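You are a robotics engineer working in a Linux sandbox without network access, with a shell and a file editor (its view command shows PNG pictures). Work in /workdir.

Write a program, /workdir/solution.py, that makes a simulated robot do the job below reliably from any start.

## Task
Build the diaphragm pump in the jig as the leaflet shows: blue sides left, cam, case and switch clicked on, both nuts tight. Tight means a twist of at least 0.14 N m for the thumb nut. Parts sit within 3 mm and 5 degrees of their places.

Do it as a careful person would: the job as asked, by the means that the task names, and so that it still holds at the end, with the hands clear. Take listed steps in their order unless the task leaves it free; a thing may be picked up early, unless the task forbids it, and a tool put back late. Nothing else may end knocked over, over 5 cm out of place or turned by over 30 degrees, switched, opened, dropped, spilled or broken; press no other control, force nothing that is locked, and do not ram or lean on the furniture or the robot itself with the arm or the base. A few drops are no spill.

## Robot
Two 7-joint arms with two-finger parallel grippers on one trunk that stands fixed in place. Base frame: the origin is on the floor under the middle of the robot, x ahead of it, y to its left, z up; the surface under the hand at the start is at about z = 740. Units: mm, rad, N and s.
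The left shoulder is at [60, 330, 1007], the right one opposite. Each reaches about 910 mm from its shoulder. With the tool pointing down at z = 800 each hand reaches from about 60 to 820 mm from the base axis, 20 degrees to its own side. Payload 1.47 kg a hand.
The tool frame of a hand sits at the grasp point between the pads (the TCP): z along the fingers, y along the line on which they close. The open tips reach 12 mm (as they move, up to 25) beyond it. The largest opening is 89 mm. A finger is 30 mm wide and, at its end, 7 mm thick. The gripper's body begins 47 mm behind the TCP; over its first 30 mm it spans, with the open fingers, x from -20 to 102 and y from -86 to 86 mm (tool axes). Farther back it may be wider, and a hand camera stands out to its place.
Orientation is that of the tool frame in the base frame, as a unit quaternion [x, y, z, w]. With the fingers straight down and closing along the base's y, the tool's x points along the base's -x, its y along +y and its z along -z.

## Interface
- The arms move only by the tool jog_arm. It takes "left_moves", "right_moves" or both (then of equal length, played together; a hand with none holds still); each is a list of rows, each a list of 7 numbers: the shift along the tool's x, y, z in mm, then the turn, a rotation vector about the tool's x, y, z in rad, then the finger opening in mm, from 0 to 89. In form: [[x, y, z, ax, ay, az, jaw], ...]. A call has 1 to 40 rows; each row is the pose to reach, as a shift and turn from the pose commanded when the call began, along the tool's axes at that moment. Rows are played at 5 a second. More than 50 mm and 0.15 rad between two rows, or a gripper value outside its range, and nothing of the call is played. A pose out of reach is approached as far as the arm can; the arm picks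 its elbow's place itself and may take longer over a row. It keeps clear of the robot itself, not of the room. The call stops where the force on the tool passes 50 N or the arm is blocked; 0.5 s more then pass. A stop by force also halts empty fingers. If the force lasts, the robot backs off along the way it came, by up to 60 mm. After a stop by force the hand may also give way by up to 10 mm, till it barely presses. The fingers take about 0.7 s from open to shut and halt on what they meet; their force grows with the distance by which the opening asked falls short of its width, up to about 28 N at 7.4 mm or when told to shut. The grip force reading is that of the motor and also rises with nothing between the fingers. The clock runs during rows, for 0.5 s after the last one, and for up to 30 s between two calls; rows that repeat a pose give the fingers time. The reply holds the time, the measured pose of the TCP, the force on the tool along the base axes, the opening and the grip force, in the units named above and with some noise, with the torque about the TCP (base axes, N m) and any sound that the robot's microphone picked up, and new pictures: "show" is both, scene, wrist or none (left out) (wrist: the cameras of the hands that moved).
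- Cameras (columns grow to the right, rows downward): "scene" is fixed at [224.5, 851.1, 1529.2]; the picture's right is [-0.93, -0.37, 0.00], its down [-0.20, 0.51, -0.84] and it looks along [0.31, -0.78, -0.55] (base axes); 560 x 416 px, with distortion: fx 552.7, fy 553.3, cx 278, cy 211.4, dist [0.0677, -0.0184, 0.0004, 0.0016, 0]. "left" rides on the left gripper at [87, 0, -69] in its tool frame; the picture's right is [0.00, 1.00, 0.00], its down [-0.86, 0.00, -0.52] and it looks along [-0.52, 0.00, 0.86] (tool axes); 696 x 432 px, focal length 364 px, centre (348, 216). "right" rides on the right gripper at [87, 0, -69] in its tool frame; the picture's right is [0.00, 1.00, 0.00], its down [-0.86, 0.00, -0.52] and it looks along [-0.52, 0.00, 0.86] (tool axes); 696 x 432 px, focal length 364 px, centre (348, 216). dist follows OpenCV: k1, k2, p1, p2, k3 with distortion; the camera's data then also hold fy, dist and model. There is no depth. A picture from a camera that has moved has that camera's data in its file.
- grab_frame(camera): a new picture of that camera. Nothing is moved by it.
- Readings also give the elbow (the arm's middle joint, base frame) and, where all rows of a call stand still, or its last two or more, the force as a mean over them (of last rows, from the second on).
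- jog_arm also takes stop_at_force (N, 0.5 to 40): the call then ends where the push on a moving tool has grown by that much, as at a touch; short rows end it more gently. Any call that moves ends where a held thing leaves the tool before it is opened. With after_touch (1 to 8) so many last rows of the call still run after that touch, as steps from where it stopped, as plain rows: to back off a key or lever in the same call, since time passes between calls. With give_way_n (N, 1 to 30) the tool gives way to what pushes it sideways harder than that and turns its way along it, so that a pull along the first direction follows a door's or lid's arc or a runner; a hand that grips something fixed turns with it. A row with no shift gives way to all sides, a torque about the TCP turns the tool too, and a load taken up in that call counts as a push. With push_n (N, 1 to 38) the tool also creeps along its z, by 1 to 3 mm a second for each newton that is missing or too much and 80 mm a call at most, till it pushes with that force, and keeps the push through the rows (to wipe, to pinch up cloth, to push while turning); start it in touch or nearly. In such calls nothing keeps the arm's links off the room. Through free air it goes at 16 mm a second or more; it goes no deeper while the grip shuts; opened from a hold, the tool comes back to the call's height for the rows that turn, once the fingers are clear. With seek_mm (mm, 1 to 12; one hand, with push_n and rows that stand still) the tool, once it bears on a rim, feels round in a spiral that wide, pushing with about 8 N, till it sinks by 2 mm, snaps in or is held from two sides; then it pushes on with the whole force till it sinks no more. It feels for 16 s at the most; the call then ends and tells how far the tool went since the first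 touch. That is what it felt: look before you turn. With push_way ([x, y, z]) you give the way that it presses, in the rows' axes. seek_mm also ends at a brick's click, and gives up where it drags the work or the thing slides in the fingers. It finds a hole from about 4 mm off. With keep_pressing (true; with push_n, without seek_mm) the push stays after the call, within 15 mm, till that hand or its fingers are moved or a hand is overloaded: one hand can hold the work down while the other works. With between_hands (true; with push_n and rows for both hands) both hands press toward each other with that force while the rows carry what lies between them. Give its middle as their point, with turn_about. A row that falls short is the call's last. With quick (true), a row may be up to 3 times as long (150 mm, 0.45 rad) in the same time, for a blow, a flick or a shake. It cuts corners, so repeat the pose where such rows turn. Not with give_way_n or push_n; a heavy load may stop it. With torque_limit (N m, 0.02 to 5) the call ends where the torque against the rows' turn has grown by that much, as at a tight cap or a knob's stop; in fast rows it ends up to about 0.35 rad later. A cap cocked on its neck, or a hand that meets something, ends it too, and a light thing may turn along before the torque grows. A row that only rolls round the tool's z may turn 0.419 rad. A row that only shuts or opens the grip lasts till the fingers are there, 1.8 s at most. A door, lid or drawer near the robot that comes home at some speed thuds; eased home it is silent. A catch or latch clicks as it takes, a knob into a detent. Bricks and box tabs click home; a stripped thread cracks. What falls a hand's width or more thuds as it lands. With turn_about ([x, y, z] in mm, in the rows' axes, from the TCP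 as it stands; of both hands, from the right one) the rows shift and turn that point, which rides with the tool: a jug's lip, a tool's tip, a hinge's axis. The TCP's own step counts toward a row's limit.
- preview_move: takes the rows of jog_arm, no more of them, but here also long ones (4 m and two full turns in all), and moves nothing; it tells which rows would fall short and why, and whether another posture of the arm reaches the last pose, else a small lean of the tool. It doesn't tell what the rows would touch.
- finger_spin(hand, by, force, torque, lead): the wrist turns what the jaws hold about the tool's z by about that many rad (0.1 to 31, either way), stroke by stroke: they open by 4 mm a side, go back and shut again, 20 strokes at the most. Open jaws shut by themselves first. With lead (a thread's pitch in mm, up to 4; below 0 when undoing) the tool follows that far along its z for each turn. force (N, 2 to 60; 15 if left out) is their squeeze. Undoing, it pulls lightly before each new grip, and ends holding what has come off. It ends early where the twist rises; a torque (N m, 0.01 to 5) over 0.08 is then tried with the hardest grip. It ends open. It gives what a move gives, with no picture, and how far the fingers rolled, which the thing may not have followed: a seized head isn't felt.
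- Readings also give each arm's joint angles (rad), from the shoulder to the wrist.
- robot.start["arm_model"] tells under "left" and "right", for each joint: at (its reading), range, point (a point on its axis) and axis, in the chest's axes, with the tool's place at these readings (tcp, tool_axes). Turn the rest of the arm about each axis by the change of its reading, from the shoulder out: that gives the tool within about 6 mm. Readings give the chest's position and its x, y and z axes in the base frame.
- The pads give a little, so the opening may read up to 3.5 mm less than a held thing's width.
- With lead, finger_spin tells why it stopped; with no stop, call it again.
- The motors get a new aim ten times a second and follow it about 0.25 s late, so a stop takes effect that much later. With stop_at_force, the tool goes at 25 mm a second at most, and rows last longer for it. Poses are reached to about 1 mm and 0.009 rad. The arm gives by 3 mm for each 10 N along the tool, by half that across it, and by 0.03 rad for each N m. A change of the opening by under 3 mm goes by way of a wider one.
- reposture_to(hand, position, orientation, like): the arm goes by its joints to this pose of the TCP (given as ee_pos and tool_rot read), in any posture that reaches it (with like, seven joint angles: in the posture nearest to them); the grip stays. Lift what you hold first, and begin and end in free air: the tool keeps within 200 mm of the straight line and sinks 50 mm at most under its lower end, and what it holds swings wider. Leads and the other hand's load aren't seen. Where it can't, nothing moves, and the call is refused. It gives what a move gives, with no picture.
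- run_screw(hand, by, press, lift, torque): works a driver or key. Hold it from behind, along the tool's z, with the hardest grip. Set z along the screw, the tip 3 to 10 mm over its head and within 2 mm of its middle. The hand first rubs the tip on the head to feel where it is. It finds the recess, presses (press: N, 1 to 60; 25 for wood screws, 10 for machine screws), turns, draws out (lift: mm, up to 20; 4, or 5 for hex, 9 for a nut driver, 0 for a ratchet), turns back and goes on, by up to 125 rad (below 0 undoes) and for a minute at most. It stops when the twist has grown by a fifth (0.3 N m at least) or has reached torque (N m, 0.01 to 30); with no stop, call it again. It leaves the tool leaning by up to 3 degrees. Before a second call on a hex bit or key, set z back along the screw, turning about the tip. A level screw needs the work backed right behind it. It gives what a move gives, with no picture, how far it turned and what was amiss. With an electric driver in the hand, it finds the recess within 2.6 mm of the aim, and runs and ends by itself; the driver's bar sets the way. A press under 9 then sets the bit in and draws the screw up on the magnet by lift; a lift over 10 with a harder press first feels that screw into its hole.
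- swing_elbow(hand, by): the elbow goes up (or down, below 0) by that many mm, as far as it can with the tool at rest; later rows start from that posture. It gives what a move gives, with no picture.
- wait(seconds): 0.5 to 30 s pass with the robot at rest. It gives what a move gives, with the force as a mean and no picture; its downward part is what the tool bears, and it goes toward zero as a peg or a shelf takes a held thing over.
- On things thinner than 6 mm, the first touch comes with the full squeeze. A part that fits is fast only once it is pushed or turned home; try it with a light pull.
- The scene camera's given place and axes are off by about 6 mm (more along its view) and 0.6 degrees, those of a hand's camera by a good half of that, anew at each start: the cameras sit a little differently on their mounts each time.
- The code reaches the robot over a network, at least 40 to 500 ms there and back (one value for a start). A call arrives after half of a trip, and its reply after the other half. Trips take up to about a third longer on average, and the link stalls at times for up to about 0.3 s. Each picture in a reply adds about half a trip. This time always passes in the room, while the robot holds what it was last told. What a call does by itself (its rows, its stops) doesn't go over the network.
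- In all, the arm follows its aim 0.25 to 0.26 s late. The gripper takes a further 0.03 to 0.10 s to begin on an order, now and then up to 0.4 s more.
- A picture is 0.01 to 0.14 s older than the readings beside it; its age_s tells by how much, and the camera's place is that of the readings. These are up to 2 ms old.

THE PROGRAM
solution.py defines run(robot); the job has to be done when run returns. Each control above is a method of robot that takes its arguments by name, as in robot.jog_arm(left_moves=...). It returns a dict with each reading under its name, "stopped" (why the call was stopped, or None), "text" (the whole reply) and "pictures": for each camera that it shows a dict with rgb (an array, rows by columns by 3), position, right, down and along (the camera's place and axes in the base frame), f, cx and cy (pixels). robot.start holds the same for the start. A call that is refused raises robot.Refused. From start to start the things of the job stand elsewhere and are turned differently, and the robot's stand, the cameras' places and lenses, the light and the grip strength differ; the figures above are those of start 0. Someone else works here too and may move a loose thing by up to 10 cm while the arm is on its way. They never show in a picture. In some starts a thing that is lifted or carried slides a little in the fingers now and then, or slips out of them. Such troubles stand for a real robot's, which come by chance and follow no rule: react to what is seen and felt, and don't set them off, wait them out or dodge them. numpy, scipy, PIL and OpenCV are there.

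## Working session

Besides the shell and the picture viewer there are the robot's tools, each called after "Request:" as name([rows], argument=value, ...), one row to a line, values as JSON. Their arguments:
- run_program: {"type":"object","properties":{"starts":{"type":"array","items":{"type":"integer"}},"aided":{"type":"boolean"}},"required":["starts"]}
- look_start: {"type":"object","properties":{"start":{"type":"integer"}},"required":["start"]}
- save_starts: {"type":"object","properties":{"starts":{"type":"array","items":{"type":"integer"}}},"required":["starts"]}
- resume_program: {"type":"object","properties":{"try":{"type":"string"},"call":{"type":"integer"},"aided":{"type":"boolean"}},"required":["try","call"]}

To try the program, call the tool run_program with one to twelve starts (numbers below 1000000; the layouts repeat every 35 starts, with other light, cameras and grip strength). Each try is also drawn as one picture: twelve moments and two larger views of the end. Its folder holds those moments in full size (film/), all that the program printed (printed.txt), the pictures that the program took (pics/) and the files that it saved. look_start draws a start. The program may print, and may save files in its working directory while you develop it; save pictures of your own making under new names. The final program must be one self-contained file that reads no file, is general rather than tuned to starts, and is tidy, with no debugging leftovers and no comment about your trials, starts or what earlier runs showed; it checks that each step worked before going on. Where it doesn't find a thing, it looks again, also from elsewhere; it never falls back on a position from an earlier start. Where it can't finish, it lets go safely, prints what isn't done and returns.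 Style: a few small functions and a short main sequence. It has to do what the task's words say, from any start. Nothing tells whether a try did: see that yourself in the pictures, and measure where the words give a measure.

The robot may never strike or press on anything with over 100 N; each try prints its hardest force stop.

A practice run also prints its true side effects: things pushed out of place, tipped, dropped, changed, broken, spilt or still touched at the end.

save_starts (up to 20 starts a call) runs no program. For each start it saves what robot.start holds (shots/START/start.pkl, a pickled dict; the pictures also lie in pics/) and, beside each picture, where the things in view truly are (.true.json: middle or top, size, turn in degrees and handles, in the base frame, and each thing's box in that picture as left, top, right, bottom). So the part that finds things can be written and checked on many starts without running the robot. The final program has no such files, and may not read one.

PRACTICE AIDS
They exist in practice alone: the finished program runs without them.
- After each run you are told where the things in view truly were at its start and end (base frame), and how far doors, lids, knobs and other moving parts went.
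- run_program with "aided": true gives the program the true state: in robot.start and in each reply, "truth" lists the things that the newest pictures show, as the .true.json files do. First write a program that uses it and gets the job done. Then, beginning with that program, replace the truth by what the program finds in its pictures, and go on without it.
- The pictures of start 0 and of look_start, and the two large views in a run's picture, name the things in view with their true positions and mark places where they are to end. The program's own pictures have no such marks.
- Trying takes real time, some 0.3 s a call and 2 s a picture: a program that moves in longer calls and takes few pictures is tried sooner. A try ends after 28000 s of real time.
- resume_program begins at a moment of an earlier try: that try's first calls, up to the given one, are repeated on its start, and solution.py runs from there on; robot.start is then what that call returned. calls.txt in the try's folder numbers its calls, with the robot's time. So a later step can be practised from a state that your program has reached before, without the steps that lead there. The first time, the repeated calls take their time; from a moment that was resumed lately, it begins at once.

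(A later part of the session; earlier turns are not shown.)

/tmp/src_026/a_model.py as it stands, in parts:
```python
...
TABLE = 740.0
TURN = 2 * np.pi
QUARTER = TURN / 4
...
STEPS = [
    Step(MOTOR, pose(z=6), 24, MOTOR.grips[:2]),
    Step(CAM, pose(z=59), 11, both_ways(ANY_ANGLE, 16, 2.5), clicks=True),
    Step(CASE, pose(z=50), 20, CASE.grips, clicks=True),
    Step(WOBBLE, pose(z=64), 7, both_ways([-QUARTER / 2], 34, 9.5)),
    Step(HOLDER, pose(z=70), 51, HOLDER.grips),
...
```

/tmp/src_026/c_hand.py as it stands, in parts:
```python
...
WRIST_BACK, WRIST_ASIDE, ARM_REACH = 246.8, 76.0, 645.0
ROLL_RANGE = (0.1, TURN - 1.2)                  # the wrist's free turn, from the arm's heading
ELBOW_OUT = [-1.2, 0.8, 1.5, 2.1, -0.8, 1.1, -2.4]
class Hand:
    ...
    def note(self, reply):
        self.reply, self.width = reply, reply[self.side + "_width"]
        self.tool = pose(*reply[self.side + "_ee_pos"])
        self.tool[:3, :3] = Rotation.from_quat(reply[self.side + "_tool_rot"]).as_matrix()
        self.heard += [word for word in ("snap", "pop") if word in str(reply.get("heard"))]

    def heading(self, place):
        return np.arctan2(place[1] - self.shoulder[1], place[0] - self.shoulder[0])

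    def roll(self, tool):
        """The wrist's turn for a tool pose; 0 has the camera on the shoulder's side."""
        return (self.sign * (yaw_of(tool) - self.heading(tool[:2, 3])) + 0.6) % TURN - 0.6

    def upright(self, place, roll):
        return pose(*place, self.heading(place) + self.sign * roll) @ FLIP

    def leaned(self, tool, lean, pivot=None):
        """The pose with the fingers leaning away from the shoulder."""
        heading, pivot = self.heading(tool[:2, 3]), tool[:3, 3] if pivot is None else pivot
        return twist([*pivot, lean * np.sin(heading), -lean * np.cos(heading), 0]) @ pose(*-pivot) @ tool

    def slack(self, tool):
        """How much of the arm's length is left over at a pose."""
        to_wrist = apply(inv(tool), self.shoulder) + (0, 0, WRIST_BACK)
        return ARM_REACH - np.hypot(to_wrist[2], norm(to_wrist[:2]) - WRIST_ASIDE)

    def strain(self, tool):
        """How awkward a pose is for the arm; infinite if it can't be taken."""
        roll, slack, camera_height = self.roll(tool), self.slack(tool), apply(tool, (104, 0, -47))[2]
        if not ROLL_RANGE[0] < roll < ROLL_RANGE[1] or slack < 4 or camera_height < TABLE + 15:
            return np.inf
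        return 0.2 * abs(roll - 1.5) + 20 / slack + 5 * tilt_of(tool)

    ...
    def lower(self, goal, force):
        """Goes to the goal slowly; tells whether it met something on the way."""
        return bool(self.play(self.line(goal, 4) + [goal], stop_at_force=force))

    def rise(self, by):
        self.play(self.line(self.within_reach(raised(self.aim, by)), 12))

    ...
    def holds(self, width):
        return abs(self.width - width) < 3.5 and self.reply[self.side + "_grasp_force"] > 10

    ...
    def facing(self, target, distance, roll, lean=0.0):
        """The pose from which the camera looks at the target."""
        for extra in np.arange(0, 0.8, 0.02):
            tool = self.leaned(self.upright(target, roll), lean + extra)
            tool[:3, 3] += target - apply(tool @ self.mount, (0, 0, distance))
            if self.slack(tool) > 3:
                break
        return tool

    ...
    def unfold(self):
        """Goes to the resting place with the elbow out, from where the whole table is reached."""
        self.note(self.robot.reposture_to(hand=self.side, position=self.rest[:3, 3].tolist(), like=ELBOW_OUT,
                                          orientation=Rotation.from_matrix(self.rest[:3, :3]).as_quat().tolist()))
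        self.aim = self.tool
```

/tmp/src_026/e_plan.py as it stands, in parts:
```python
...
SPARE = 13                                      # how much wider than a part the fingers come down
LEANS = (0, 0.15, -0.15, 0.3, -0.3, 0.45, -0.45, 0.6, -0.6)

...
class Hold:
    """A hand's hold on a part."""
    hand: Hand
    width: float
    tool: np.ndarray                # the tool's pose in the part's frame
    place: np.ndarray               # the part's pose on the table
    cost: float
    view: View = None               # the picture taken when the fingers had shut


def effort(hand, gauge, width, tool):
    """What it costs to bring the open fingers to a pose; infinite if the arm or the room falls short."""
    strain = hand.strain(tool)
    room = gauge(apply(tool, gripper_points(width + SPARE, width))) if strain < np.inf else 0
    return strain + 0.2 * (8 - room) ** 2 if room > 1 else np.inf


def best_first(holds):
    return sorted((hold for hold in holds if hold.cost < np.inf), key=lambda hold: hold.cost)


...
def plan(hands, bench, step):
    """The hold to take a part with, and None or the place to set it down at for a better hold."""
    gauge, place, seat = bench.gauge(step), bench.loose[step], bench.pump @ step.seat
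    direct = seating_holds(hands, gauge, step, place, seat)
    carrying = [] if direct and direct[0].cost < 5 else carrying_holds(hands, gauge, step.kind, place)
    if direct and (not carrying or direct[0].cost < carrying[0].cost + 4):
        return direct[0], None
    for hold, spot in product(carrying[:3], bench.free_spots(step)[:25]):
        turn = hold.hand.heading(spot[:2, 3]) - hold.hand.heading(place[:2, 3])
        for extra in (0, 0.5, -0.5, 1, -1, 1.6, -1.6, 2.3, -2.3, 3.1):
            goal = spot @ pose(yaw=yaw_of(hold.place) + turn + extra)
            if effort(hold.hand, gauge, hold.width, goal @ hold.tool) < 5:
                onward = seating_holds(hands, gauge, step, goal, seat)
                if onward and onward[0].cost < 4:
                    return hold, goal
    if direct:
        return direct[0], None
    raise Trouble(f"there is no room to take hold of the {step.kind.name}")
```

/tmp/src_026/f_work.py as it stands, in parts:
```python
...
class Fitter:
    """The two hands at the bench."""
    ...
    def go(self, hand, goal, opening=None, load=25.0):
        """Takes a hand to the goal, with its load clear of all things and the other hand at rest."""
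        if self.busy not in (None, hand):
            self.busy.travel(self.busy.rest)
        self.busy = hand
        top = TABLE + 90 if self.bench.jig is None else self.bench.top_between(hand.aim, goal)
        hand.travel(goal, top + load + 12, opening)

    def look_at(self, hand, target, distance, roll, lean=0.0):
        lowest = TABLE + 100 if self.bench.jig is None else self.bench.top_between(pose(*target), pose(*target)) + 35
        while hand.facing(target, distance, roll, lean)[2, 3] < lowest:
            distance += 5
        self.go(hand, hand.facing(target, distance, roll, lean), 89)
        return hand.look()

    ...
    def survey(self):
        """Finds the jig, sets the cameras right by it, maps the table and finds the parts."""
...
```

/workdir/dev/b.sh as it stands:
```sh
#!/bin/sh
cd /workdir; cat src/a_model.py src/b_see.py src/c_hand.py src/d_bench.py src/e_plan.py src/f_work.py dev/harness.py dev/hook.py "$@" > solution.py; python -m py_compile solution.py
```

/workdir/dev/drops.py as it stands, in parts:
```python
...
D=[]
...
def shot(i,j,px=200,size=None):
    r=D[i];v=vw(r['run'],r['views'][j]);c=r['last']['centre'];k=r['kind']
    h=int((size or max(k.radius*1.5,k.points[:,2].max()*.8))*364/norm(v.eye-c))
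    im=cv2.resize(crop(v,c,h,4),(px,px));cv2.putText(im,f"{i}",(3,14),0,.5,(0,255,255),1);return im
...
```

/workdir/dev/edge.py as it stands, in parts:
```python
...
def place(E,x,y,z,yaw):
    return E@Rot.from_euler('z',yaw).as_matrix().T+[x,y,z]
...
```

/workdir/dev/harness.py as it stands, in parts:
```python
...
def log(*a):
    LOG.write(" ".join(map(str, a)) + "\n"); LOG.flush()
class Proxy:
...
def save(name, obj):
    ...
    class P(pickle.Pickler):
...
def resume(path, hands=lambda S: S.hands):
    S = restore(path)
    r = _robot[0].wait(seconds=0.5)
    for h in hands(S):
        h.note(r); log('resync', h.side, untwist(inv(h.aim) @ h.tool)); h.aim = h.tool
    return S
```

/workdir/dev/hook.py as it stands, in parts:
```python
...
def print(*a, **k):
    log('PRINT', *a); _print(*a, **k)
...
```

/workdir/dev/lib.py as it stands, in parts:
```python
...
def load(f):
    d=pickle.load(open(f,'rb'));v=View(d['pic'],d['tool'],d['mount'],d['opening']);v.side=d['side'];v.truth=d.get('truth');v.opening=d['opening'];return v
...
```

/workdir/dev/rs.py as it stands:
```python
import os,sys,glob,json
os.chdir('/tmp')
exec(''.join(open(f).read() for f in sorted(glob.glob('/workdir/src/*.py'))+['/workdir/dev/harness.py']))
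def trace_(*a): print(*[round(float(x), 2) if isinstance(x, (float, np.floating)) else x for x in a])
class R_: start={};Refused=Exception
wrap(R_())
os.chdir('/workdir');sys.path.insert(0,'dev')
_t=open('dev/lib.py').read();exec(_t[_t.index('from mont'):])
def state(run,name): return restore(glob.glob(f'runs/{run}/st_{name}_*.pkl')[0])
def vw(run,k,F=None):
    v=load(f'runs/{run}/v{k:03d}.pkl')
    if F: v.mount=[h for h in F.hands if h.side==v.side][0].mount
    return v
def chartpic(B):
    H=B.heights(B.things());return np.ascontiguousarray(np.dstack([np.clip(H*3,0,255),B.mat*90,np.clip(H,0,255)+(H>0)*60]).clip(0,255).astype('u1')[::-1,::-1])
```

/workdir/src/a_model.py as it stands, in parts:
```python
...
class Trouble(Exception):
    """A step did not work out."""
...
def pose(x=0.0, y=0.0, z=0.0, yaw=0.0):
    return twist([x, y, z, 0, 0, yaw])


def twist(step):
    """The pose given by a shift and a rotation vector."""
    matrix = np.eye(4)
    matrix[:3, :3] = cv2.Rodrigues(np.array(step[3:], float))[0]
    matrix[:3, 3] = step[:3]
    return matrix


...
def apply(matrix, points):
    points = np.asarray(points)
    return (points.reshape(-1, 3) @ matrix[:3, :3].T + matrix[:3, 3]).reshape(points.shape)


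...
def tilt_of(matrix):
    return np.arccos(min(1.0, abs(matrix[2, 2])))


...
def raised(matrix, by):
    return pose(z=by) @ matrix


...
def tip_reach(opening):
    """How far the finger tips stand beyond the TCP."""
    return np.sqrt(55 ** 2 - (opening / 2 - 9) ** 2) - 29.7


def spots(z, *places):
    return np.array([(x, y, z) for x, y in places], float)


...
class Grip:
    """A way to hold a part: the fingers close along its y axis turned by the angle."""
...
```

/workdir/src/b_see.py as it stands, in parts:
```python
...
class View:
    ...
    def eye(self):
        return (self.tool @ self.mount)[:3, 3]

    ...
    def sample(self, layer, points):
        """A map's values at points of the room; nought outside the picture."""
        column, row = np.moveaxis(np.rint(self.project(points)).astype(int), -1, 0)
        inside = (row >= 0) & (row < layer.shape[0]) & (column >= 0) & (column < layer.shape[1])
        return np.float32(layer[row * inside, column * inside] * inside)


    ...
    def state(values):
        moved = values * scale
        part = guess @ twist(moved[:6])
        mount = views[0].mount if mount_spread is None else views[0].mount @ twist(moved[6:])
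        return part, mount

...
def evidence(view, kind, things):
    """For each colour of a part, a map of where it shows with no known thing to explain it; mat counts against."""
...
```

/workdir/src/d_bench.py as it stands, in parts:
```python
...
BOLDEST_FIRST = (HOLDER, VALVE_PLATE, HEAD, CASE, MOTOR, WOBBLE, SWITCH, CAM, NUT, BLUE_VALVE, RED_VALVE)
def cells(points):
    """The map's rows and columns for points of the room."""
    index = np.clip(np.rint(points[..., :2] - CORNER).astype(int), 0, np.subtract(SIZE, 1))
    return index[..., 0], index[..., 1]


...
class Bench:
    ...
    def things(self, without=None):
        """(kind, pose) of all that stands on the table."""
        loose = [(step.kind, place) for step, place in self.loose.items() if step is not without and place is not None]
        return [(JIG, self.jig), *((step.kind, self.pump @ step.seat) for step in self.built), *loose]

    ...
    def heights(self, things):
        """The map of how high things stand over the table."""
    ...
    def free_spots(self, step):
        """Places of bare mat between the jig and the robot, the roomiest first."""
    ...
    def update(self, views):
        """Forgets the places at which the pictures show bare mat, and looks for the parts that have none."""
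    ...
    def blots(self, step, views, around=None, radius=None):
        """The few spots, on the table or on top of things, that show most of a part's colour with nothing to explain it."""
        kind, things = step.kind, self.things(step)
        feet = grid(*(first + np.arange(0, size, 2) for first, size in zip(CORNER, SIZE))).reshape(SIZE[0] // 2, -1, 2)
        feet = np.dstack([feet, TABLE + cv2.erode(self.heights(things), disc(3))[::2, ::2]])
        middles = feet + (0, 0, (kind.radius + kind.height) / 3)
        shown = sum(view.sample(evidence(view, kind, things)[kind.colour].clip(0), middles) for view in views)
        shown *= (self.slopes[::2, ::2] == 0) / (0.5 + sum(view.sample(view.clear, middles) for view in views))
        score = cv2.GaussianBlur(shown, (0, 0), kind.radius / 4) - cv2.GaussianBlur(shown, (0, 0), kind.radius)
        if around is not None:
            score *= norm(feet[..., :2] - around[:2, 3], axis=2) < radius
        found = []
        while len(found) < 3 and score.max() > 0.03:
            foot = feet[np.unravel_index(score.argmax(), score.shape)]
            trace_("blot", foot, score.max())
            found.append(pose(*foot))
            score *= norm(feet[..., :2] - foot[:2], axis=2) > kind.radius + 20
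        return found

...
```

View /tmp/m.png

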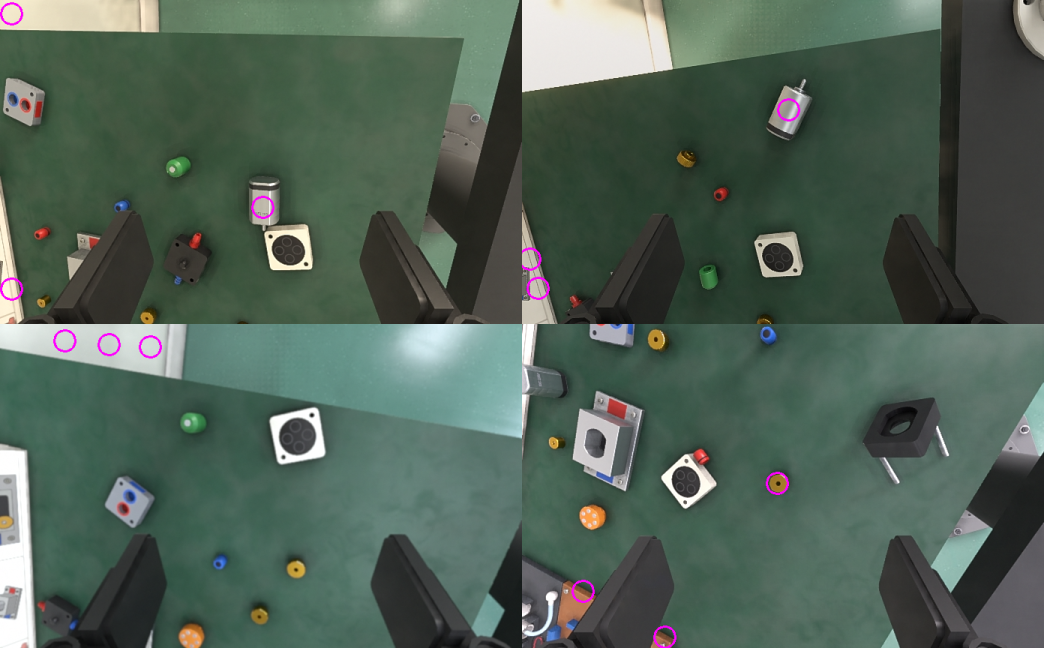

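```bash
cd /workdir && python - <<'E'
p='src/d_bench.py';s=open(p).read()
a=s.index('        shown = sum(view.sample(evidence');b=s.index('        score = cv2.GaussianBlur(shown')
s=s[:a]+'''        shown, sights = 0, 0.5
        for view in views:
            behind = view.eye + (middles - view.eye) * (view.eye[2] - TABLE) / np.maximum(view.eye[2] - middles[..., 2:], 1)
            sight = view.sample(view.clear, middles) * (self.slopes[cells(behind)] == 0)
            shown += sight * view.sample(evidence(view, kind, things)[kind.colour].clip(0), middles)
            sights += sight
        shown *= (self.slopes[::2, ::2] == 0) / sights
'''+s[b:]
open(p,'w').write(s)

p='src/c_hand.py';s=open(p).read()
s=s.replace('''ROLL_RANGE = (0.1, TURN - 1.2)   ''','''MOST_SLACK = 440.0                              # with more of its length left over the arm folds up
ROLL_RANGE = (0.1, TURN - 1.2)   ''')
s=s.replace('''        if not ROLL_RANGE[0] < roll < ROLL_RANGE[1] or slack < 4 or camera_height < TABLE + 15:
            return np.inf
        return 0.2 * abs(roll - 1.5) + 20 / slack + 5 * tilt_of(tool)''','''        if not ROLL_RANGE[0] < roll < ROLL_RANGE[1] or not 4 < slack < MOST_SLACK or camera_height < TABLE + 15:
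            return np.inf
        return 0.2 * abs(roll - 1.5) + 20 / slack + 20 / (MOST_SLACK - slack) + 5 * tilt_of(tool)''')
s=s.replace('''        for extra in np.arange(0, 0.8, 0.02):
            tool = self.leaned(self.upright(target, roll), lean + extra)
            tool[:3, 3] += target - apply(tool @ self.mount, (0, 0, distance))
            if self.slack(tool) > 3:''','''        for extra in sorted(np.arange(-0.6, 0.8, 0.02), key=abs):
            tool = self.leaned(self.upright(target, roll), lean + extra)
            tool[:3, 3] += target - apply(tool @ self.mount, (0, 0, distance))
            if 3 < self.slack(tool) < MOST_SLACK - 60:''')
s=s.replace("abs(self.width - width) < 3.5 and","abs(self.width - width) < 3 + 0.12 * width and")
open(p,'w').write(s)

p='src/e_plan.py';s=open(p).read()
s=s.replace('''    view: View = None               # the picture taken when the fingers had shut
''','''    turned: np.ndarray = None       # for a fallen part: how it is to be set down, with the wrist toward +x
    view: View = None               # the picture taken when the fingers had shut
''')
s=s.replace('''    raise Trouble(f"there is no room to take hold of the {step.kind.name}")
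''','''    raise Trouble(f"there is no room to take hold of the {step.kind.name}")


def grounded(kind, place):
    """A part's pose moved so that its middle is over the origin and its lowest point level with it."""
    return pose(*-apply(place, kind.middle)[:2], -apply(place, kind.points)[:, 2].min()) @ place


def best_bite(kind, lying, turned, width, lean):
    """The tool's pose in a fallen part's frame that covers most of its axis and clears the table before and after the turn."""
    axis, tip = np.linspace((0, 0, kind.waist), (0, 0, kind.height), 10), tip_reach(width)
    centre = pose(y=np.mean(np.percentile(apply(lying, kind.points)[:, 1], (0, 100))))
    bites = [(0, None)]
    for low, aside in product(np.linspace(1.5, apply(lying, kind.middle)[2], 8), range(-16, 17)):
        tool = inv(lying) @ centre @ Grip(0, width, low, aside).tool(lean)
        if apply(turned @ tool, spots(tip, (-15, 0), (15, 0)))[:, 2].min() > 1.5:
            along, _, deep = apply(inv(tool), axis).T
            bites.append((np.minimum(15 - np.abs(along), tip - deep).clip(0, 5).mean() / 5, tool))
    return max(bites, key=lambda bite: bite[0])


def righting_holds(hands, gauge, kind, place):
    """Holds on a fallen part. A turn about the fingers' level closing line stands it up, or lays it on its side
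    if it is upside down; failing that, it is only moved."""
    holds, ahead = [], place[:3, 2] if tilt_of(place) > 0.3 else place[:3, 0]
    for quarter, lean in product(range(4), (0, 0.1, 0.2, 0.3, 0.45, 0.6)):
        lying = grounded(kind, pose(yaw=quarter * QUARTER - np.arctan2(ahead[1], ahead[0])) @ place)
        width = np.ptp(apply(lying, kind.points)[:, 1])
        fallen = (np.arctan2(-lying[0, 2], lying[2, 2]) + 2.6) % TURN - 2.6
        wanted, steady = (fallen, 0.6 * kind.tipping) if fallen < 2.6 else (fallen - QUARTER, 0.35)
        turn = min(wanted, lean + MOST_LEAN)
        ways = [(0, 20)] + [(turn, 4 * (wanted - turn) / steady)] * int(abs(lying[1, 2]) < 0.3 < wanted < turn + steady)
        for turn, cost in ways * int(width + SPARE < 89):
            turned = grounded(kind, twist([0, 0, 0, 0, turn, 0]) @ lying)
            bite, tool = best_bite(kind, lying, turned, width, lean)
            if bite > 0.25:
                holds += [Hold(hand, width, tool, place, cost + 3 / bite + effort(hand, gauge, width, place @ tool), turned)
                          for hand in hands]
    return best_first(holds)


def plan_righting(hands, bench, step):
    """The hold to take a fallen part with, and the place to set it down at."""
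    gauge, spots_free = bench.gauge(step), bench.free_spots(step)[:80]
    for hold in righting_holds(hands, gauge, step.kind, bench.loose[step])[:6]:
        goals = [spot @ pose(yaw=hold.hand.heading(spot[:2, 3]) + np.pi + extra) @ hold.turned
                 for spot, extra in product(spots_free, (0, 0.3, -0.3))]
        costs = [effort(hold.hand, gauge, hold.width, goal @ hold.tool) + 0.002 * rank for rank, goal in enumerate(goals)]
        if min(costs, default=np.inf) < np.inf:
            return hold, goals[np.argmin(costs)]
    raise Trouble(f"there is no room to take hold of the {step.kind.name}")
''')
s=s.replace('''LEANS = (0''','''MOST_LEAN = 1.1                                 # the most that the hand can lean close to the table
LEANS = (0''')
open(p,'w').write(s)
E
cat > /tmp/d.py <<'E'
exec(open('/workdir/dev/drops.py').read())
def tl(P): return np.degrees(np.arccos(np.clip(P[2,2],-1,1)))
res={};[res.update(pickle.load(open(f'/tmp/res{j}.pkl','rb'))) for j in (0,1)]
print({k.name:round(np.degrees(k.tipping)) for k in BOLDEST_FIRST})
for i,r in enumerate(D):
    if i%2!=int(sys.argv[1]) or r['last']['tilt']<5: continue
    F=state(r['run'],f"drop{r['step']}");B=F.bench;st=STEPS[r['step']];k=st.kind;B.standing=set();B.loose[st]=res[i];t=time.time()
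    try:
        h,g=plan_righting(F.hands,B,st);T=h.place@h.tool;G=g@h.tool;tip=tip_reach(h.width)
        along,_,deep=apply(inv(h.tool),np.linspace((0, 0, k.waist), (0, 0, k.height), 10)).T
        print(f"{k.name[:6]:6s} {i:2d} {tl(h.place):3.0f}->{tl(g):.0f} {h.hand.side[0]} w{h.width:.0f} cost {h.cost:.1f} bite {np.minimum(15 - np.abs(along), tip - deep).clip(0, 5).mean()/5:.2f} lean {tilt_of(T):.2f} roll {h.hand.roll(T):.1f} -> {tilt_of(G):.2f} slack {h.hand.slack(G):.0f}",g[:2,3].round(),f"{time.time()-t:.1f}s")
    except Trouble as e: print(k.name,i,tl(res[i]).round(),res[i][:2,3].round(),e)
E
export OMP_NUM_THREADS=1 OPENBLAS_NUM_THREADS=1; time (python /tmp/d.py 0 > /tmp/o0 2>&1 & python /tmp/d.py 1 > /tmp/o1 2>&1; wait); cat /tmp/o0 /tmp/o1 | sort -u| sed 's/  */ /g'
```

```text
blue i 6 90->21 r w14 cost 9.5 bite 0.58 lean 0.10 roll 1.8 -> 1.10 slack 199 [499. 183.] 3.5s
blue i 23 92->23 l w14 cost 9.6 bite 0.61 lean 0.10 roll 2.7 -> 1.10 slack 244 [ 468. -132.] 2.9s
blue i 52 93->24 l w14 cost 9.7 bite 0.62 lean 0.10 roll 1.2 -> 1.10 slack 359 [329. -91.] 4.0s
blue i 66 90->21 l w14 cost 9.7 bite 0.58 lean 0.10 roll 3.5 -> 1.10 slack 184 [ 598. -103.] 2.9s
cam 13 0->0 l w16 cost 25.4 bite 0.58 lean 0.00 roll 1.4 -> 0.00 slack 232 [460. 65.] 2.6s
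cam 35 90->27 r w16 cost 7.7 bite 0.70 lean 0.00 roll 1.3 -> 1.10 slack 231 [439. 183.] 2.7s
cam 48 3->3 l w16 cost 25.1 bite 0.66 lean 0.00 roll 3.1 -> 0.00 slack 214 [350. -74.] 3.6s
crank 4 90->22 r w53 cost 5.8 bite 1.00 lean 0.10 roll 1.5 -> 1.10 slack 277 [578. -57.] 3.7s
crank 30 92->29 r w52 cost 9.2 bite 0.99 lean 0.00 roll 1.4 -> 1.10 slack 208 [468. 181.] 4.0s
crank 33 121->24 r w68 cost 8.5 bite 0.99 lean 0.60 roll 1.4 -> 1.10 slack 261 [399. 161.] 1.4s
crank 47 92->23 r w53 cost 6.3 bite 1.00 lean 0.10 roll 3.4 -> 1.10 slack 327 [369. 102.] 4.2s
crank 77 92->11 l w52 cost 9.9 bite 0.87 lean 0.30 roll 3.7 -> 1.10 slack 294 [ 330. -173.] 3.8s
diaphr 40 179->91 l w52 cost 8.5 bite 0.61 lean 0.45 roll 2.3 -> 1.10 slack 269 [ 408. -158.] 5.6s
motor 3 89->0 l w31 cost 9.0 bite 0.50 lean 0.45 roll 4.6 -> 1.10 slack 233 [540. -95.] 3.6s
motor 12 90->1 r w34 cost 8.8 bite 0.50 lean 0.45 roll 1.8 -> 1.10 slack 281 [480. 85.] 3.0s
motor 26 93->4 l w34 cost 9.6 bite 0.49 lean 0.45 roll 2.3 -> 1.10 slack 256 [ 469. -133.] 3.6s
motor 57 90->2 r w34 cost 9.6 bite 0.50 lean 0.45 roll 1.6 -> 1.10 slack 177 [530. 185.] 4.1s
motor 60 90->9 r w36 cost 10.1 bite 0.48 lean 0.30 roll 2.1 -> 1.10 slack 303 [ 597. -167.] 3.4s
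motor 74 90->90 l w64 cost 23.8 bite 1.00 lean 0.00 roll 3.7 -> 0.00 slack 202 [564. 206.] 3.9s
pressu 37 90->90 l w27 cost 25.5 bite 1.00 lean 0.00 roll 4.1 -> 0.00 slack 179 [370. -99.] 3.0s
pressu 45 90->15 l w22 cost 7.3 bite 0.83 lean 0.20 roll 2.4 -> 1.10 slack 327 [508. 37.] 3.2s
pressu 54 90->21 l w22 cost 8.6 bite 0.84 lean 0.10 roll 3.3 -> 1.10 slack 211 [ 428. -211.] 3.0s
pressu 68 89->15 r w22 cost 7.1 bite 0.83 lean 0.20 roll 2.1 -> 1.10 slack 353 [428. -17.] 3.5s
pressure switch 24 90.0 [410. 146.] there is no room to take hold of the pressure switch
red ou 10 90->21 r w14 cost 9.3 bite 0.58 lean 0.10 roll 1.5 -> 1.10 slack 199 [499. 182.] 4.5s
red ou 11 90->22 r w14 cost 9.4 bite 0.58 lean 0.10 roll 1.8 -> 1.10 slack 332 [439. 42.] 3.2s
red ou 21 90->21 l w14 cost 9.2 bite 0.59 lean 0.10 roll 1.4 -> 1.10 slack 231 [ 468. -153.] 2.5s
red ou 42 91->22 r w14 cost 9.8 bite 0.59 lean 0.10 roll 3.6 -> 1.10 slack 304 [488. 33.] 4.1s
red ou 50 90->21 r w14 cost 9.5 bite 0.59 lean 0.10 roll 3.3 -> 1.10 slack 329 [368. 83.] 3.8s
red outlet valve 32 89.0 [522. 97.] there is no room to take hold of the red outlet valve
thumb 9 179->106 l w22 cost 18.2 bite 0.25 lean 0.20 roll 1.4 -> 1.10 slack 303 [436. -87.] 3.9s
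thumb 15 90->16 l w22 cost 8.3 bite 0.85 lean 0.20 roll 2.3 -> 1.10 slack 317 [538. 67.] 2.4s
thumb 20 178->110 r w22 cost 11.6 bite 0.44 lean 0.10 roll 1.1 -> 1.10 slack 352 [ 543. -179.] 3.8s
thumb 36 180->180 l w21 cost 25.3 bite 0.60 lean 0.00 roll 1.7 -> 0.00 slack 299 [440. 165.] 5.5s
thumb 59 179->179 r w21 cost 25.7 bite 0.55 lean 0.00 roll 1.1 -> 0.00 slack 169 [420. 75.] 4.9s
thumb 69 179->179 r w21 cost 25.7 bite 0.55 lean 0.00 roll 1.2 -> 0.00 slack 256 [390. -15.] 5.3s
thumb 71 90->15 r w22 cost 8.2 bite 0.84 lean 0.20 roll 2.6 -> 1.10 slack 304 [389. 123.] 4.0s
thumb nut 18 93.0 [556. 46.] there is no room to take hold of the thumb nut
valve 44 1->1 r w52 cost 24.5 bite 0.71 lean 0.00 roll 1.8 -> 0.00 slack 259 [330. 35.] 3.3s
valve plate 67 0.0 [ 581. -215.] there is no room to take hold of the valve plate
wobble 16 180->106 l w34 cost 15.0 bite 0.28 lean 0.20 roll 1.1 -> 1.10 slack 332 [551. 133.] 4.0s
wobble plate 53 180.0 [362. -1.] there is no room to take hold of the wobble plate
{'diaphragm holder': 75, 'valve plate': 77, 'pump head': 73, 'crank case': 69, 'motor': 31, 'wobble plate': 44, 'pressure switch': 45, 'cam': 55, 'thumb nut': 31, 'blue inlet valve': 41, 'red outlet valve': 41}
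real	1m28.179s
user	2m31.850s
sys	0m2.939s
```

```bash
cd /workdir && cat > /tmp/c.py <<'E'
exec(open('/workdir/dev/drops.py').read())
res={};[res.update(pickle.load(open(f'/tmp/res{j}.pkl','rb'))) for j in (0,1)]
rows=[[],[]]
for i in (24,32,18,67,53,74,37):
    r=D[i];F=state(r['run'],f"drop{r['step']}");B=F.bench;st=STEPS[r['step']];B.loose[st]=res[i]
    rows[0].append(shot(i,2,170,55))
    c=cells(res[i][:2,3]);H=B.heights(B.things());H=np.pad(H,60)[c[0]:c[0]+120,c[1]:c[1]+120]
    rows[1].append(cv2.resize(np.dstack([np.clip(H*6,0,255),np.clip(H*2,0,255),(H>0)*120]).astype('u1')[::-1,::-1],(170,170),interpolation=cv2.INTER_NEAREST))
cv2.imwrite('/tmp/m.png',np.vstack([np.hstack(r) for r in rows])[...,::-1])
E
python /tmp/c.py
```

```text
(no output)
```

View /tmp/m.png

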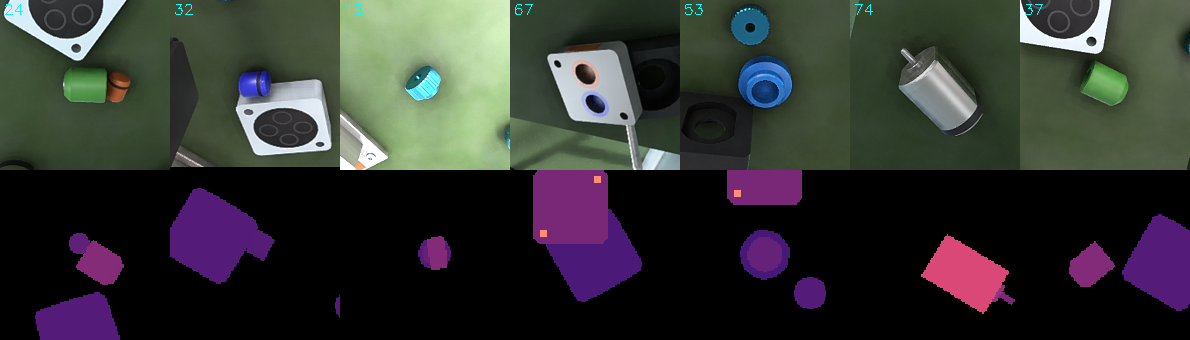

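```bash
cd /workdir && cat > dev/x_lean.py <<'E'

def _run(robot):
    F = Fitter(robot); B = F.bench
    for h in F.hands: h.unfold()
    F.survey()
    save('survey', F)
    gauge = B.gauge(None)
    for hand in F.hands:
        for lean in (1.1, 1.25, 1.4, 1.55):
            cands = [spot @ pose(yaw=hand.heading(spot[:2, 3]) + np.pi) @ Grip(0, 20, 25).tool(-lean) for spot in B.free_spots(STEPS[9])[:80]]
            costs = [effort(hand, gauge, 20, t) for t in cands]
            tool = cands[int(np.argmin(costs))]
            try:
                F.go(hand, raised(tool, 30), 20, load=110)
                j = hand.reply[hand.side + '_joint angles']
                met = hand.lower(raised(tool, -28), 3)
                low = apply(hand.tool, spots(tip_reach(20), (-15, 0), (15, 0)))[:, 2].min()
                log('LEAN', hand.side, lean, 'cost', round(min(costs), 2), 'slack', round(hand.slack(tool)), hand.tool[:3, 3], 'tilt', round(tilt_of(hand.tool), 3), 'corner z', round(low, 1), met, 'joints', j, hand.reply[hand.side + '_elbow'])
                pic = robot.grab_frame(camera='scene')['pictures']['scene']['rgb']
                cv2.imwrite(f'lean_{hand.side}_{lean}.png', pic[..., ::-1])
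                hand.rise(70)
                F.look_at(hand, np.r_[tool[:2, 3], TABLE], 200, 3.2)
                log('  back', hand.reply[hand.side + '_joint angles'])
            except Trouble as e:
                log('EXC', e); hand.rise(80); hand.unfold()
E
sh dev/b.sh dev/x_lean.py; cat > /tmp/e.py <<'E'
exec(open('/workdir/dev/drops.py').read())
r=D[18];F=state(r['run'],f"drop{r['step']}");B=F.bench;st=STEPS[r['step']]
print(r['run'],len(B.free_spots(st)),B.mat.mean(),B.jig[:2,3])
cv2.imwrite('/tmp/m.png',cv2.resize(chartpic(B),None,fx=.6,fy=.6)[...,::-1])
E
python /tmp/e.py
```

```text
026_start37 113 0.6443522267206477 [660.04  25.  ]
```

Request:
run_program(starts=[3,8])

```text
start 3: the program ran to its end; ended at 336 s after 133 calls; force stops 0; side effects: none; picture: runs/027_start3/film.png
truly, at the start (base frame, mm): large motor middle [708.0, 53.0, 772.0], turned 166.0 degrees; wobble plate middle [729.0, 230.0, 748.0], turned -8.0 degrees; diaphragm holder middle [418.0, 141.0, 747.0], turned 62.0 degrees; valve plate middle [416.0, -69.0, 746.0], turned 150.0 degrees; blue inlet valve middle [500.0, -262.0, 748.0], turned -14.0 degrees; red outlet valve middle [726.0, -49.0, 748.0], turned 117.0 degrees; pump head middle [797.0, -247.0, 751.0], turned -113.0 degrees; brass cam middle [747.0, 145.0, 745.0], turned 55.0 degrees; crank case middle [577.0, 163.0, 775.0], turned -130.0 degrees; thumb nut middle [536.0, -75.0, 747.0], turned 100.0 degrees; thumb nut middle [677.0, -53.0, 747.0], turned 175.0 degrees; pressure switch middle [543.0, -227.0, 753.0], turned 173.0 degrees; piped intake weight middle [657.0, 314.0, 757.0], turned 90.0 degrees; short intake tube middle [662.0, 365.0, 760.0]; leaded lamp plate middle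 [717.0, 355.0, 770.0], turned -90.0 degrees; piped bottle collar middle [693.0, 392.0, 770.0], turned -90.0 degrees
truly, at the end (base frame, mm): large motor middle [708.0, 53.0, 772.0], turned 166.0 degrees; wobble plate middle [729.0, 230.0, 748.0], turned -8.0 degrees; valve plate middle [416.0, -69.0, 746.0], turned 150.0 degrees; blue inlet valve middle [500.0, -262.0, 748.0], turned -14.0 degrees; red outlet valve middle [726.0, -49.0, 748.0], turned 117.0 degrees; pump head middle [797.0, -247.0, 751.0], turned -113.0 degrees; brass cam middle [747.0, 145.0, 745.0], turned 55.0 degrees; crank case middle [577.0, 163.0, 775.0], turned -130.0 degrees; thumb nut middle [536.0, -75.0, 747.0], turned 100.0 degrees; thumb nut middle [677.0, -53.0, 747.0], turned 175.0 degrees; pressure switch middle [543.0, -227.0, 753.0], turned 173.0 degrees; piped intake weight middle [657.0, 314.0, 757.0], turned 90.0 degrees; leaded lamp plate middle [717.0, 355.0, 770.0], turned -90.0 degrees

start 8: the program ran to its end; ended at 369 s after 135 calls; force stops 0; side effects: none; picture: runs/027_start8/film.png
truly, at the start (base frame, mm): large motor middle [762.0, 81.0, 772.0], turned 111.0 degrees; wobble plate middle [663.0, 241.0, 748.0], turned 165.0 degrees; diaphragm holder middle [536.0, 129.0, 747.0], turned -121.0 degrees; valve plate middle [708.0, -28.0, 746.0], turned 13.0 degrees; blue inlet valve middle [492.0, -62.0, 748.0], turned 53.0 degrees; red outlet valve middle [767.0, 1.0, 748.0], turned -18.0 degrees; pump head middle [696.0, -121.0, 751.0], turned -26.0 degrees; brass cam middle [747.0, 160.0, 745.0], turned -44.0 degrees; crank case middle [539.0, 302.0, 775.0], turned 150.0 degrees; thumb nut middle [618.0, -18.0, 747.0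], turned 146.0 degrees; thumb nut middle [486.0, 30.0, 747.0], turned -162.0 degrees; pressure switch middle [545.0, -133.0, 753.0], turned 138.0 degrees; piped intake weight middle [707.0, 414.0, 757.0], turned 90.0 degrees; short intake tube middle [712.0, 465.0, 760.0]; leaded lamp plate middle [767.0, 455.0, 770.0], turned -90.0 degrees; piped bottle collar middle [743.0, 492.0, 770.0], turned -90.0 degrees
truly, at the end (base frame, mm): wobble plate middle [663.0, 241.0, 748.0], turned 165.0 degrees; diaphragm holder middle [536.0, 129.0, 747.0], turned -121.0 degrees; blue inlet valve middle [492.0, -62.0, 748.0], turned 53.0 degrees; brass cam middle [747.0, 160.0, 745.0], turned -44.0 degrees; thumb nut middle [486.0, 30.0, 747.0], turned -162.0 degrees; pressure switch middle [545.0, -133.0, 753.0], turned 138.0 degrees; piped intake weight middle [707.0, 414.0, 757.0], turned 90.0 degrees; short intake tube middle [712.0, 465.0, 760.0]; piped bottle collar middle [743.0, 492.0, 770.0], turned -90.0 degrees; leaded lamp plate middle [767.0, 455.0, 770.0], turned -90.0 degrees; short feed tube middle [769.0, 500.0, 773.0]; black cell wire middle [736.0, 567.0, 757.0]
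```

```bash
cd /workdir && grep -h -E 'LEAN|back|EXC|FAILED' runs/027_*/log.txt | cut -c1-330; python - <<'E'
import cv2,numpy as np
ims=[cv2.imread(f'/workdir/runs/027_start3/lean_{s}_{l}.png') for s,l in (('left',1.1),('left',1.4),('right',1.1),('right',1.4))]
ims=[i if i is not None else np.zeros((416,560,3),'u1') for i in ims]
cv2.imwrite('/tmp/m.png',np.vstack([np.hstack(ims[:2]),np.hstack(ims[2:])]))
E
```

```text
LEAN left 1.1 cost 6.01 slack 220 [ 477.1 -159.5  764.8] tilt 1.098 corner z 739.9 True joints [-0.442, 1.684, 1.379, 2.098, -2.8, 0.857, 1.283] [344.7, 397.7, 952.2]
  back [0.182, 1.358, 1.51, 1.21, -1.354, 1.585, 0.574]
LEAN left 1.25 cost 6.76 slack 220 [ 436.1 -175.4  777.4] tilt 1.251 corner z 755.2 True joints [1.19, 0.904, -0.304, 2.164, -0.01, -1.148, 0.255] [174.5, 78.1, 1114.5]
  back [0.728, 0.737, 0.288, 1.368, -0.216, 1.061, 0.178]
LEAN left 1.4 cost 7.51 slack 234 [ 376.8 -210.9  826.9] tilt 1.405 corner z 807.9 True joints [1.187, 1.018, -0.166, 2.082, 0.033, -1.346, 0.138] [169.8, 80.0, 1126.5]
  back [0.932, 0.716, 0.157, 1.382, -0.119, 1.051, 0.129]
TRAVEL FAILED left goal [ 375.   -209.06  810.52] roll 3.141592653589793 tilt 1.55 at [ 375.7 -209.5  863.2] 3.1455040619138517 1.5462350507970297 joints [0.932, 0.716, 0.157, 1.382, -0.119, 1.051, 0.129] -> [1.237, 0.991, -0.222, 2.089, 0.07, -1.461, 0.183] [161.5, 79.9, 1126.0] | left joints allow a turn about the tool's z of:
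EXC the left hand was stopped on its way
LEAN right 1.1 cost 6.02 slack 266 [496.4  72.5 764.8] tilt 1.1 corner z 740.0 True joints [-0.712, 1.71, 1.351, 2.29, -2.847, 0.913, 1.271] [316.5, -471.2, 949.8]
  back [-0.113, 1.361, 1.583, 1.478, -1.367, 1.593, 0.682]
LEAN right 1.25 cost 6.77 slack 261 [493.3  68.2 790.6] tilt 1.258 corner z 768.6 True joints [1.021, 0.866, -0.309, 2.309, -0.009, -1.253, 0.248] [215.7, -109.7, 1134.0]
  back [0.485, 0.611, 0.333, 1.573, -0.229, 0.995, 0.199]
LEAN right 1.4 cost inf slack 355 [428.6   7.9 815.7] tilt 1.406 corner z 796.7 True joints [1.34, 1.112, -0.565, 2.491, 0.199, -1.651, 0.581] [152.4, -62.7, 1095.9]
  back [0.6, 0.321, 0.147, 2.007, -0.065, 0.817, 0.103]
TRAVEL FAILED right goal [427.95   4.9  810.52] roll 3.1415926535897936 tilt 1.55 at [427.4   6.1 857.8] 3.1488287459240234 1.5471359254275237 joints [0.6, 0.321, 0.147, 2.007, -0.065, 0.817, 0.103] -> [-0.168, 1.342, 0.86, 2.527, -0.4, -1.656, -0.981] [354.8, -339.8, 1039.6] | right joints allow a turn about the tool's z of: [4
EXC the right hand was stopped on its way
LEAN left 1.1 cost 6.02 slack 265 [ 446.7 -119.2  764.9] tilt 1.098 corner z 740.0 True joints [-0.597, 1.698, 1.349, 2.295, -2.841, 0.915, 1.278] [330.1, 437.2, 951.6]
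  back [-0.019, 1.375, 1.566, 1.513, -1.381, 1.574, 0.693]
LEAN left 1.25 cost 6.77 slack 260 [ 444.5 -116.1  777.7] tilt 1.254 corner z 755.6 True joints [1.127, 0.866, -0.298, 2.306, -0.007, -1.251, 0.239] [196.9, 91.4, 1119.2]
  back [0.613, 0.613, 0.304, 1.606, -0.213, 0.955, 0.187]
LEAN left 1.4 cost 7.52 slack 274 [ 444.  -113.   828.4] tilt 1.404 corner z 809.4 True joints [1.227, 1.033, -0.4, 2.231, 0.091, -1.443, 0.347] [170.6, 78.6, 1126.3]
  back [0.496, 0.625, 0.445, 1.627, -0.311, 0.96, 0.241]
TRAVEL FAILED left goal [ 440.43 -111.97  810.52] roll 3.141592653589793 tilt 1.55 at [ 441.7 -111.1  853.7] 3.1425310414036436 1.5498409788066756 joints [0.496, 0.625, 0.445, 1.627, -0.311, 0.96, 0.241] -> [1.353, 1.091, -0.536, 2.222, 0.192, -1.553, 0.483] [147.4, 61.5, 1100.7] | left joints allow a turn about the tool's z of:
EXC the left hand was stopped on its way
LEAN right 1.1 cost 6.01 slack 221 [409.5 208.7 764.8] tilt 1.099 corner z 739.9 True joints [-0.316, 1.677, 1.374, 2.105, -2.803, 0.852, 1.29] [350.3, -359.6, 956.3]
  back [0.342, 1.337, 1.497, 1.155, -1.33, 1.599, 0.553]
LEAN right 1.25 cost 6.76 slack 221 [445.6 165.6 790.9] tilt 1.257 corner z 768.8 True joints [1.257, 0.929, -0.408, 2.168, -0.019, -1.154, 0.342] [171.5, -77.7, 1122.7]
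  back [0.646, 0.763, 0.389, 1.325, -0.302, 1.11, 0.223]
LEAN right 1.4 cost 7.51 slack 221 [386.5 221.9 814.7] tilt 1.401 corner z 795.6 True joints [1.225, 1.033, -0.216, 2.037, 0.045, -1.304, 0.182] [163.6, -70.7, 1112.0]
  back [0.913, 0.796, 0.194, 1.223, -0.154, 1.138, 0.136]
TRAVEL FAILED right goal [365.79 238.92 810.52] roll 3.141592653589793 tilt 1.55 at [365.6 239.2 850. ] 3.140886255676717 1.5467758134258036 joints [0.913, 0.796, 0.194, 1.223, -0.154, 1.138, 0.136] -> [1.227, 1.049, -0.178, 1.984, 0.054, -1.421, 0.15] [161.7, -70.9, 1107.7] | right joints allow a turn about the tool's z of: [4.
EXC the right hand was stopped on its way
```

View /tmp/m.png

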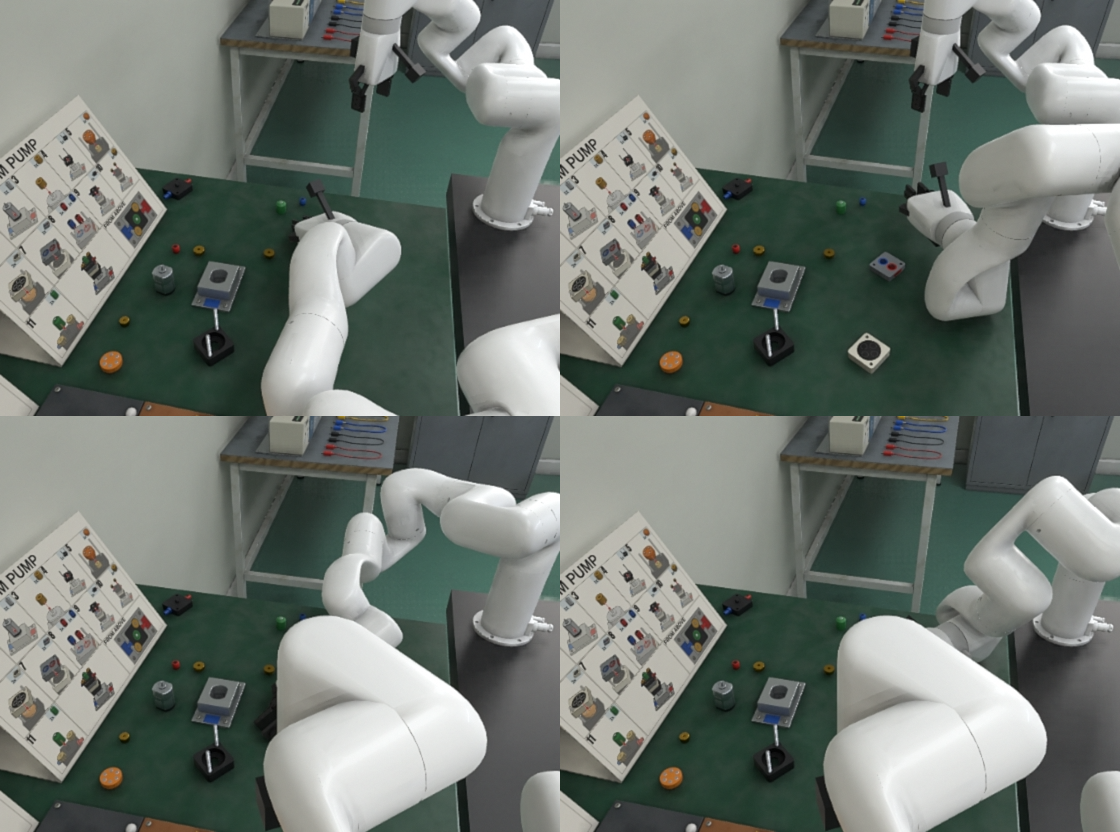

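```bash
cd /workdir && ls runs/027_start3/st_* && cat > dev/x_lean.py <<'E'

def _run(robot):
    import glob
    F = resume(glob.glob('/workdir/runs/027_start3/st_survey_*')[0]); B = F.bench
    gauge = B.gauge(None)
    for hand in F.hands:
        for lean, extra in ((1.2, 0), (1.3, 0), (1.4, 0), (1.5, 0), (1.3, .5), (1.3, -.5)):
            cands = [spot @ pose(yaw=hand.heading(spot[:2, 3]) + np.pi + extra * hand.sign) @ Grip(0, 20, 25).tool(-lean) for spot in B.free_spots(STEPS[9])[:80]]
            costs = [effort(hand, gauge, 20, t) for t in cands]
            tool = cands[int(np.argmin(costs))]
            try:
                F.go(hand, hand.upright((*tool[:2, 3], TABLE + 140), 3), 20, load=110)
                up = raised(tool, 90)
                hand.note(robot.reposture_to(hand=hand.side, position=up[:3, 3].tolist(), like=[-0.5, 1.6, 1.4, 2.2, -2.7, 0.9, 1.3], orientation=Rotation.from_matrix(up[:3, :3]).as_quat().tolist()))
                hand.aim = hand.tool
                j = hand.reply[hand.side + '_joint angles']
                met = hand.lower(raised(tool, -28), 3)
                low = apply(hand.tool, spots(tip_reach(20), (-15, 0), (15, 0)))[:, 2].min()
                log('LEAN', hand.side, lean, extra, 'slack', round(hand.slack(tool)), hand.tool[:3, 3], 'tilt', round(tilt_of(hand.tool), 3), 'corner z', round(low, 1), met, 'joints', np.array(j), np.array(hand.reply[hand.side + '_joint angles']), hand.reply[hand.side + '_elbow'])
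                pic = robot.grab_frame(camera='scene')['pictures']['scene']['rgb']
                cv2.imwrite(f'lean_{hand.side}_{lean}.png', pic[..., ::-1])
            except (Trouble, robot.Refused) as e:
                log('EXC', e)
            hand.rise(150); hand.unfold()
E
sh dev/b.sh dev/x_lean.py
```

```text
runs/027_start3/st_survey_84.pkl
```

Request:
resume_program(try="027_start3", call=84)

```text
start 3: the program ran to its end; ended at 451 s after 76 calls; force stops 0; side effects: none; picture: runs/028_start3/film.png
truly, at the start (base frame, mm): large motor middle [708.0, 53.0, 772.0], turned 166.0 degrees; wobble plate middle [729.0, 230.0, 748.0], turned -8.0 degrees; diaphragm holder middle [418.0, 141.0, 747.0], turned 62.0 degrees; valve plate middle [416.0, -69.0, 746.0], turned 150.0 degrees; blue inlet valve middle [500.0, -262.0, 748.0], turned -14.0 degrees; red outlet valve middle [726.0, -49.0, 748.0], turned 117.0 degrees; pump head middle [797.0, -247.0, 751.0], turned -113.0 degrees; brass cam middle [747.0, 145.0, 745.0], turned 55.0 degrees; crank case middle [577.0, 163.0, 775.0], turned -130.0 degrees; thumb nut middle [536.0, -75.0, 747.0], turned 100.0 degrees; thumb nut middle [677.0, -53.0, 747.0], turned 175.0 degrees; pressure switch middle [543.0, -227.0, 753.0], turned 173.0 degrees; piped intake weight middle [657.0, 314.0, 757.0], turned 90.0 degrees; short intake tube middle [662.0, 365.0, 760.0]; leaded lamp plate middle [717.0, 355.0, 770.0], turned -90.0 degrees; piped bottle collar middle [693.0, 392.0, 770.0], turned -90.0 degrees
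truly, at the end (base frame, mm): large motor middle [708.0, 53.0, 772.0], turned 166.0 degrees; wobble plate middle [729.0, 230.0, 748.0], turned -8.0 degrees; diaphragm holder middle [418.0, 141.0, 747.0], turned 62.0 degrees; valve plate middle [416.0, -69.0, 746.0], turned 150.0 degrees; blue inlet valve middle [500.0, -262.0, 748.0], turned -14.0 degrees; red outlet valve middle [726.0, -49.0, 748.0], turned 117.0 degrees; pump head middle [797.0, -247.0, 751.0], turned -113.0 degrees; brass cam middle [747.0, 145.0, 745.0], turned 55.0 degrees; crank case middle [577.0, 163.0, 775.0], turned -130.0 degrees; thumb nut middle [536.0, -75.0, 747.0], turned 100.0 degrees; thumb nut middle [677.0, -53.0, 747.0], turned 175.0 degrees; pressure switch middle [543.0, -227.0, 753.0], turned 173.0 degrees; piped intake weight middle [657.0, 314.0, 757.0], turned 90.0 degrees; leaded lamp plate middle [717.0, 355.0, 770.0], turned -90.0 degrees
```

```bash
cd /workdir && grep -h -E 'LEAN|back|EXC|FAILED' runs/028_*/log.txt | cut -c1-300 | sed 's/  */ /g'
```

```text
LEAN left 1.2 0 slack 221 [ 378.2 -216. 784.1] tilt 1.19 corner z 760.8 False joints [-0.33 1.62 1.44 2.2 -2.83 0.86 1.34] [-0.24 1.58 1.24 2.1 -3.06 0.79 1.6 ] [355.9, 350.9, 987.0]
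LEAN left 1.3 0 slack 221 [ 415.3 -194.9 854. ] tilt 1.29 corner z 832.6 False joints [-0.4 1.66 1.41 2.19 -3.02 0.84 1.44] [-0.35 1.5 1.33 2.17 -3.06 0.82 1.64] [350.3, 381.5, 1015.7]
LEAN left 1.4 0 slack 234 [ 374.7 -210.8 780. ] tilt 1.398 corner z 760.9 True joints [ 2.06 1.76 -1.41 2.21 0.08 -1.21 1.61] [ 2. 1.76 -1.13 2.07 0.32 -1.19 1.34] [-14.5, 50.9, 926.5]
LEAN left 1.5 0 slack 239 [ 377.1 -208.6 806.4] tilt 1.516 corner z 790.0 True joints [ 2.1 1.91 -1.4 2.21 0.27 -1.18 1.68] [ 1.99 1.76 -1.11 2.07 0.46 -1.23 1.26] [-13.2, 51.9, 928.2]
LEAN left 1.3 0.5 slack 218 [ 485.3 -148.1 770.5] tilt 1.295 corner z 749.2 True joints [-0.07 1.06 1.24 2.17 -2.61 1.46 2.09] [ 0.07 1.22 1.02 2.07 -2.77 1.5 2.22] [342.5, 265.7, 1082.0]
LEAN left 1.3 -0.5 slack 221 [ 427.8 -190.1 782.8] tilt 1.299 corner z 761.6 True joints [-0.35 1.56 1.29 1.81 -2.58 -0.01 0.95] [-0.33 1.8 1.23 1.68 -2.67 -0.05 0.81] [343.0, 375.1, 923.2]
LEAN right 1.2 0 slack 258 [494. 69.4 798. ] tilt 1.187 corner z 774.6 False joints [-0.72 1.46 1.41 2.35 -2.85 0.86 1.51] [-0.68 1.61 1.25 2.27 -3.06 0.85 1.53] [319.7, -475.4, 979.3]
LEAN right 1.3 0 slack 267 [492.1 68.5 866. ] tilt 1.291 corner z 844.6 False joints [-0.76 1.62 1.38 2.37 -3.04 0.89 1.47] [-0.73 1.55 1.35 2.35 -3.06 0.87 1.56] [313.7, -487.4, 1003.8]
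LEAN right 1.4 0 slack 355 [429.9 7.8 820. ] tilt 1.405 corner z 801.0 True joints [-0.25 1.21 1.01 2.63 -0.14 -1.52 -0.99] [-0.18 1.36 0.87 2.52 -0.29 -1.56 -0.99] [355.8, -343.6, 1032.1]
LEAN right 1.5 0 slack 356 [428.5 5.5 840.2] tilt 1.505 corner z 823.6 True joints [-0.3 1.4 1. 2.6 -0.34 -1.56 -1.14] [-0.27 1.46 0.91 2.53 -0.43 -1.57 -1.12] [354.2, -366.6, 1006.9]
LEAN right 1.3 0.5 slack 264 [484.5 79.7 770.9] tilt 1.294 corner z 749.6 True joints [-0.07 0.69 1.1 2.31 -2.42 1.34 2.37] [ 0.12 0.95 0.86 2.23 -2.6 1.48 2.47] [313.2, -259.8, 1147.1]
LEAN right 1.3 -0.5 slack 264 [504.5 60.6 795.7] tilt 1.313 corner z 774.7 True joints [-0.73 1.57 1.3 2. -2.65 0.04 0.98] [-0.72 1.8 1.21 1.88 -2.75 -0. 0.83] [304.2, -477.4, 920.0]
```

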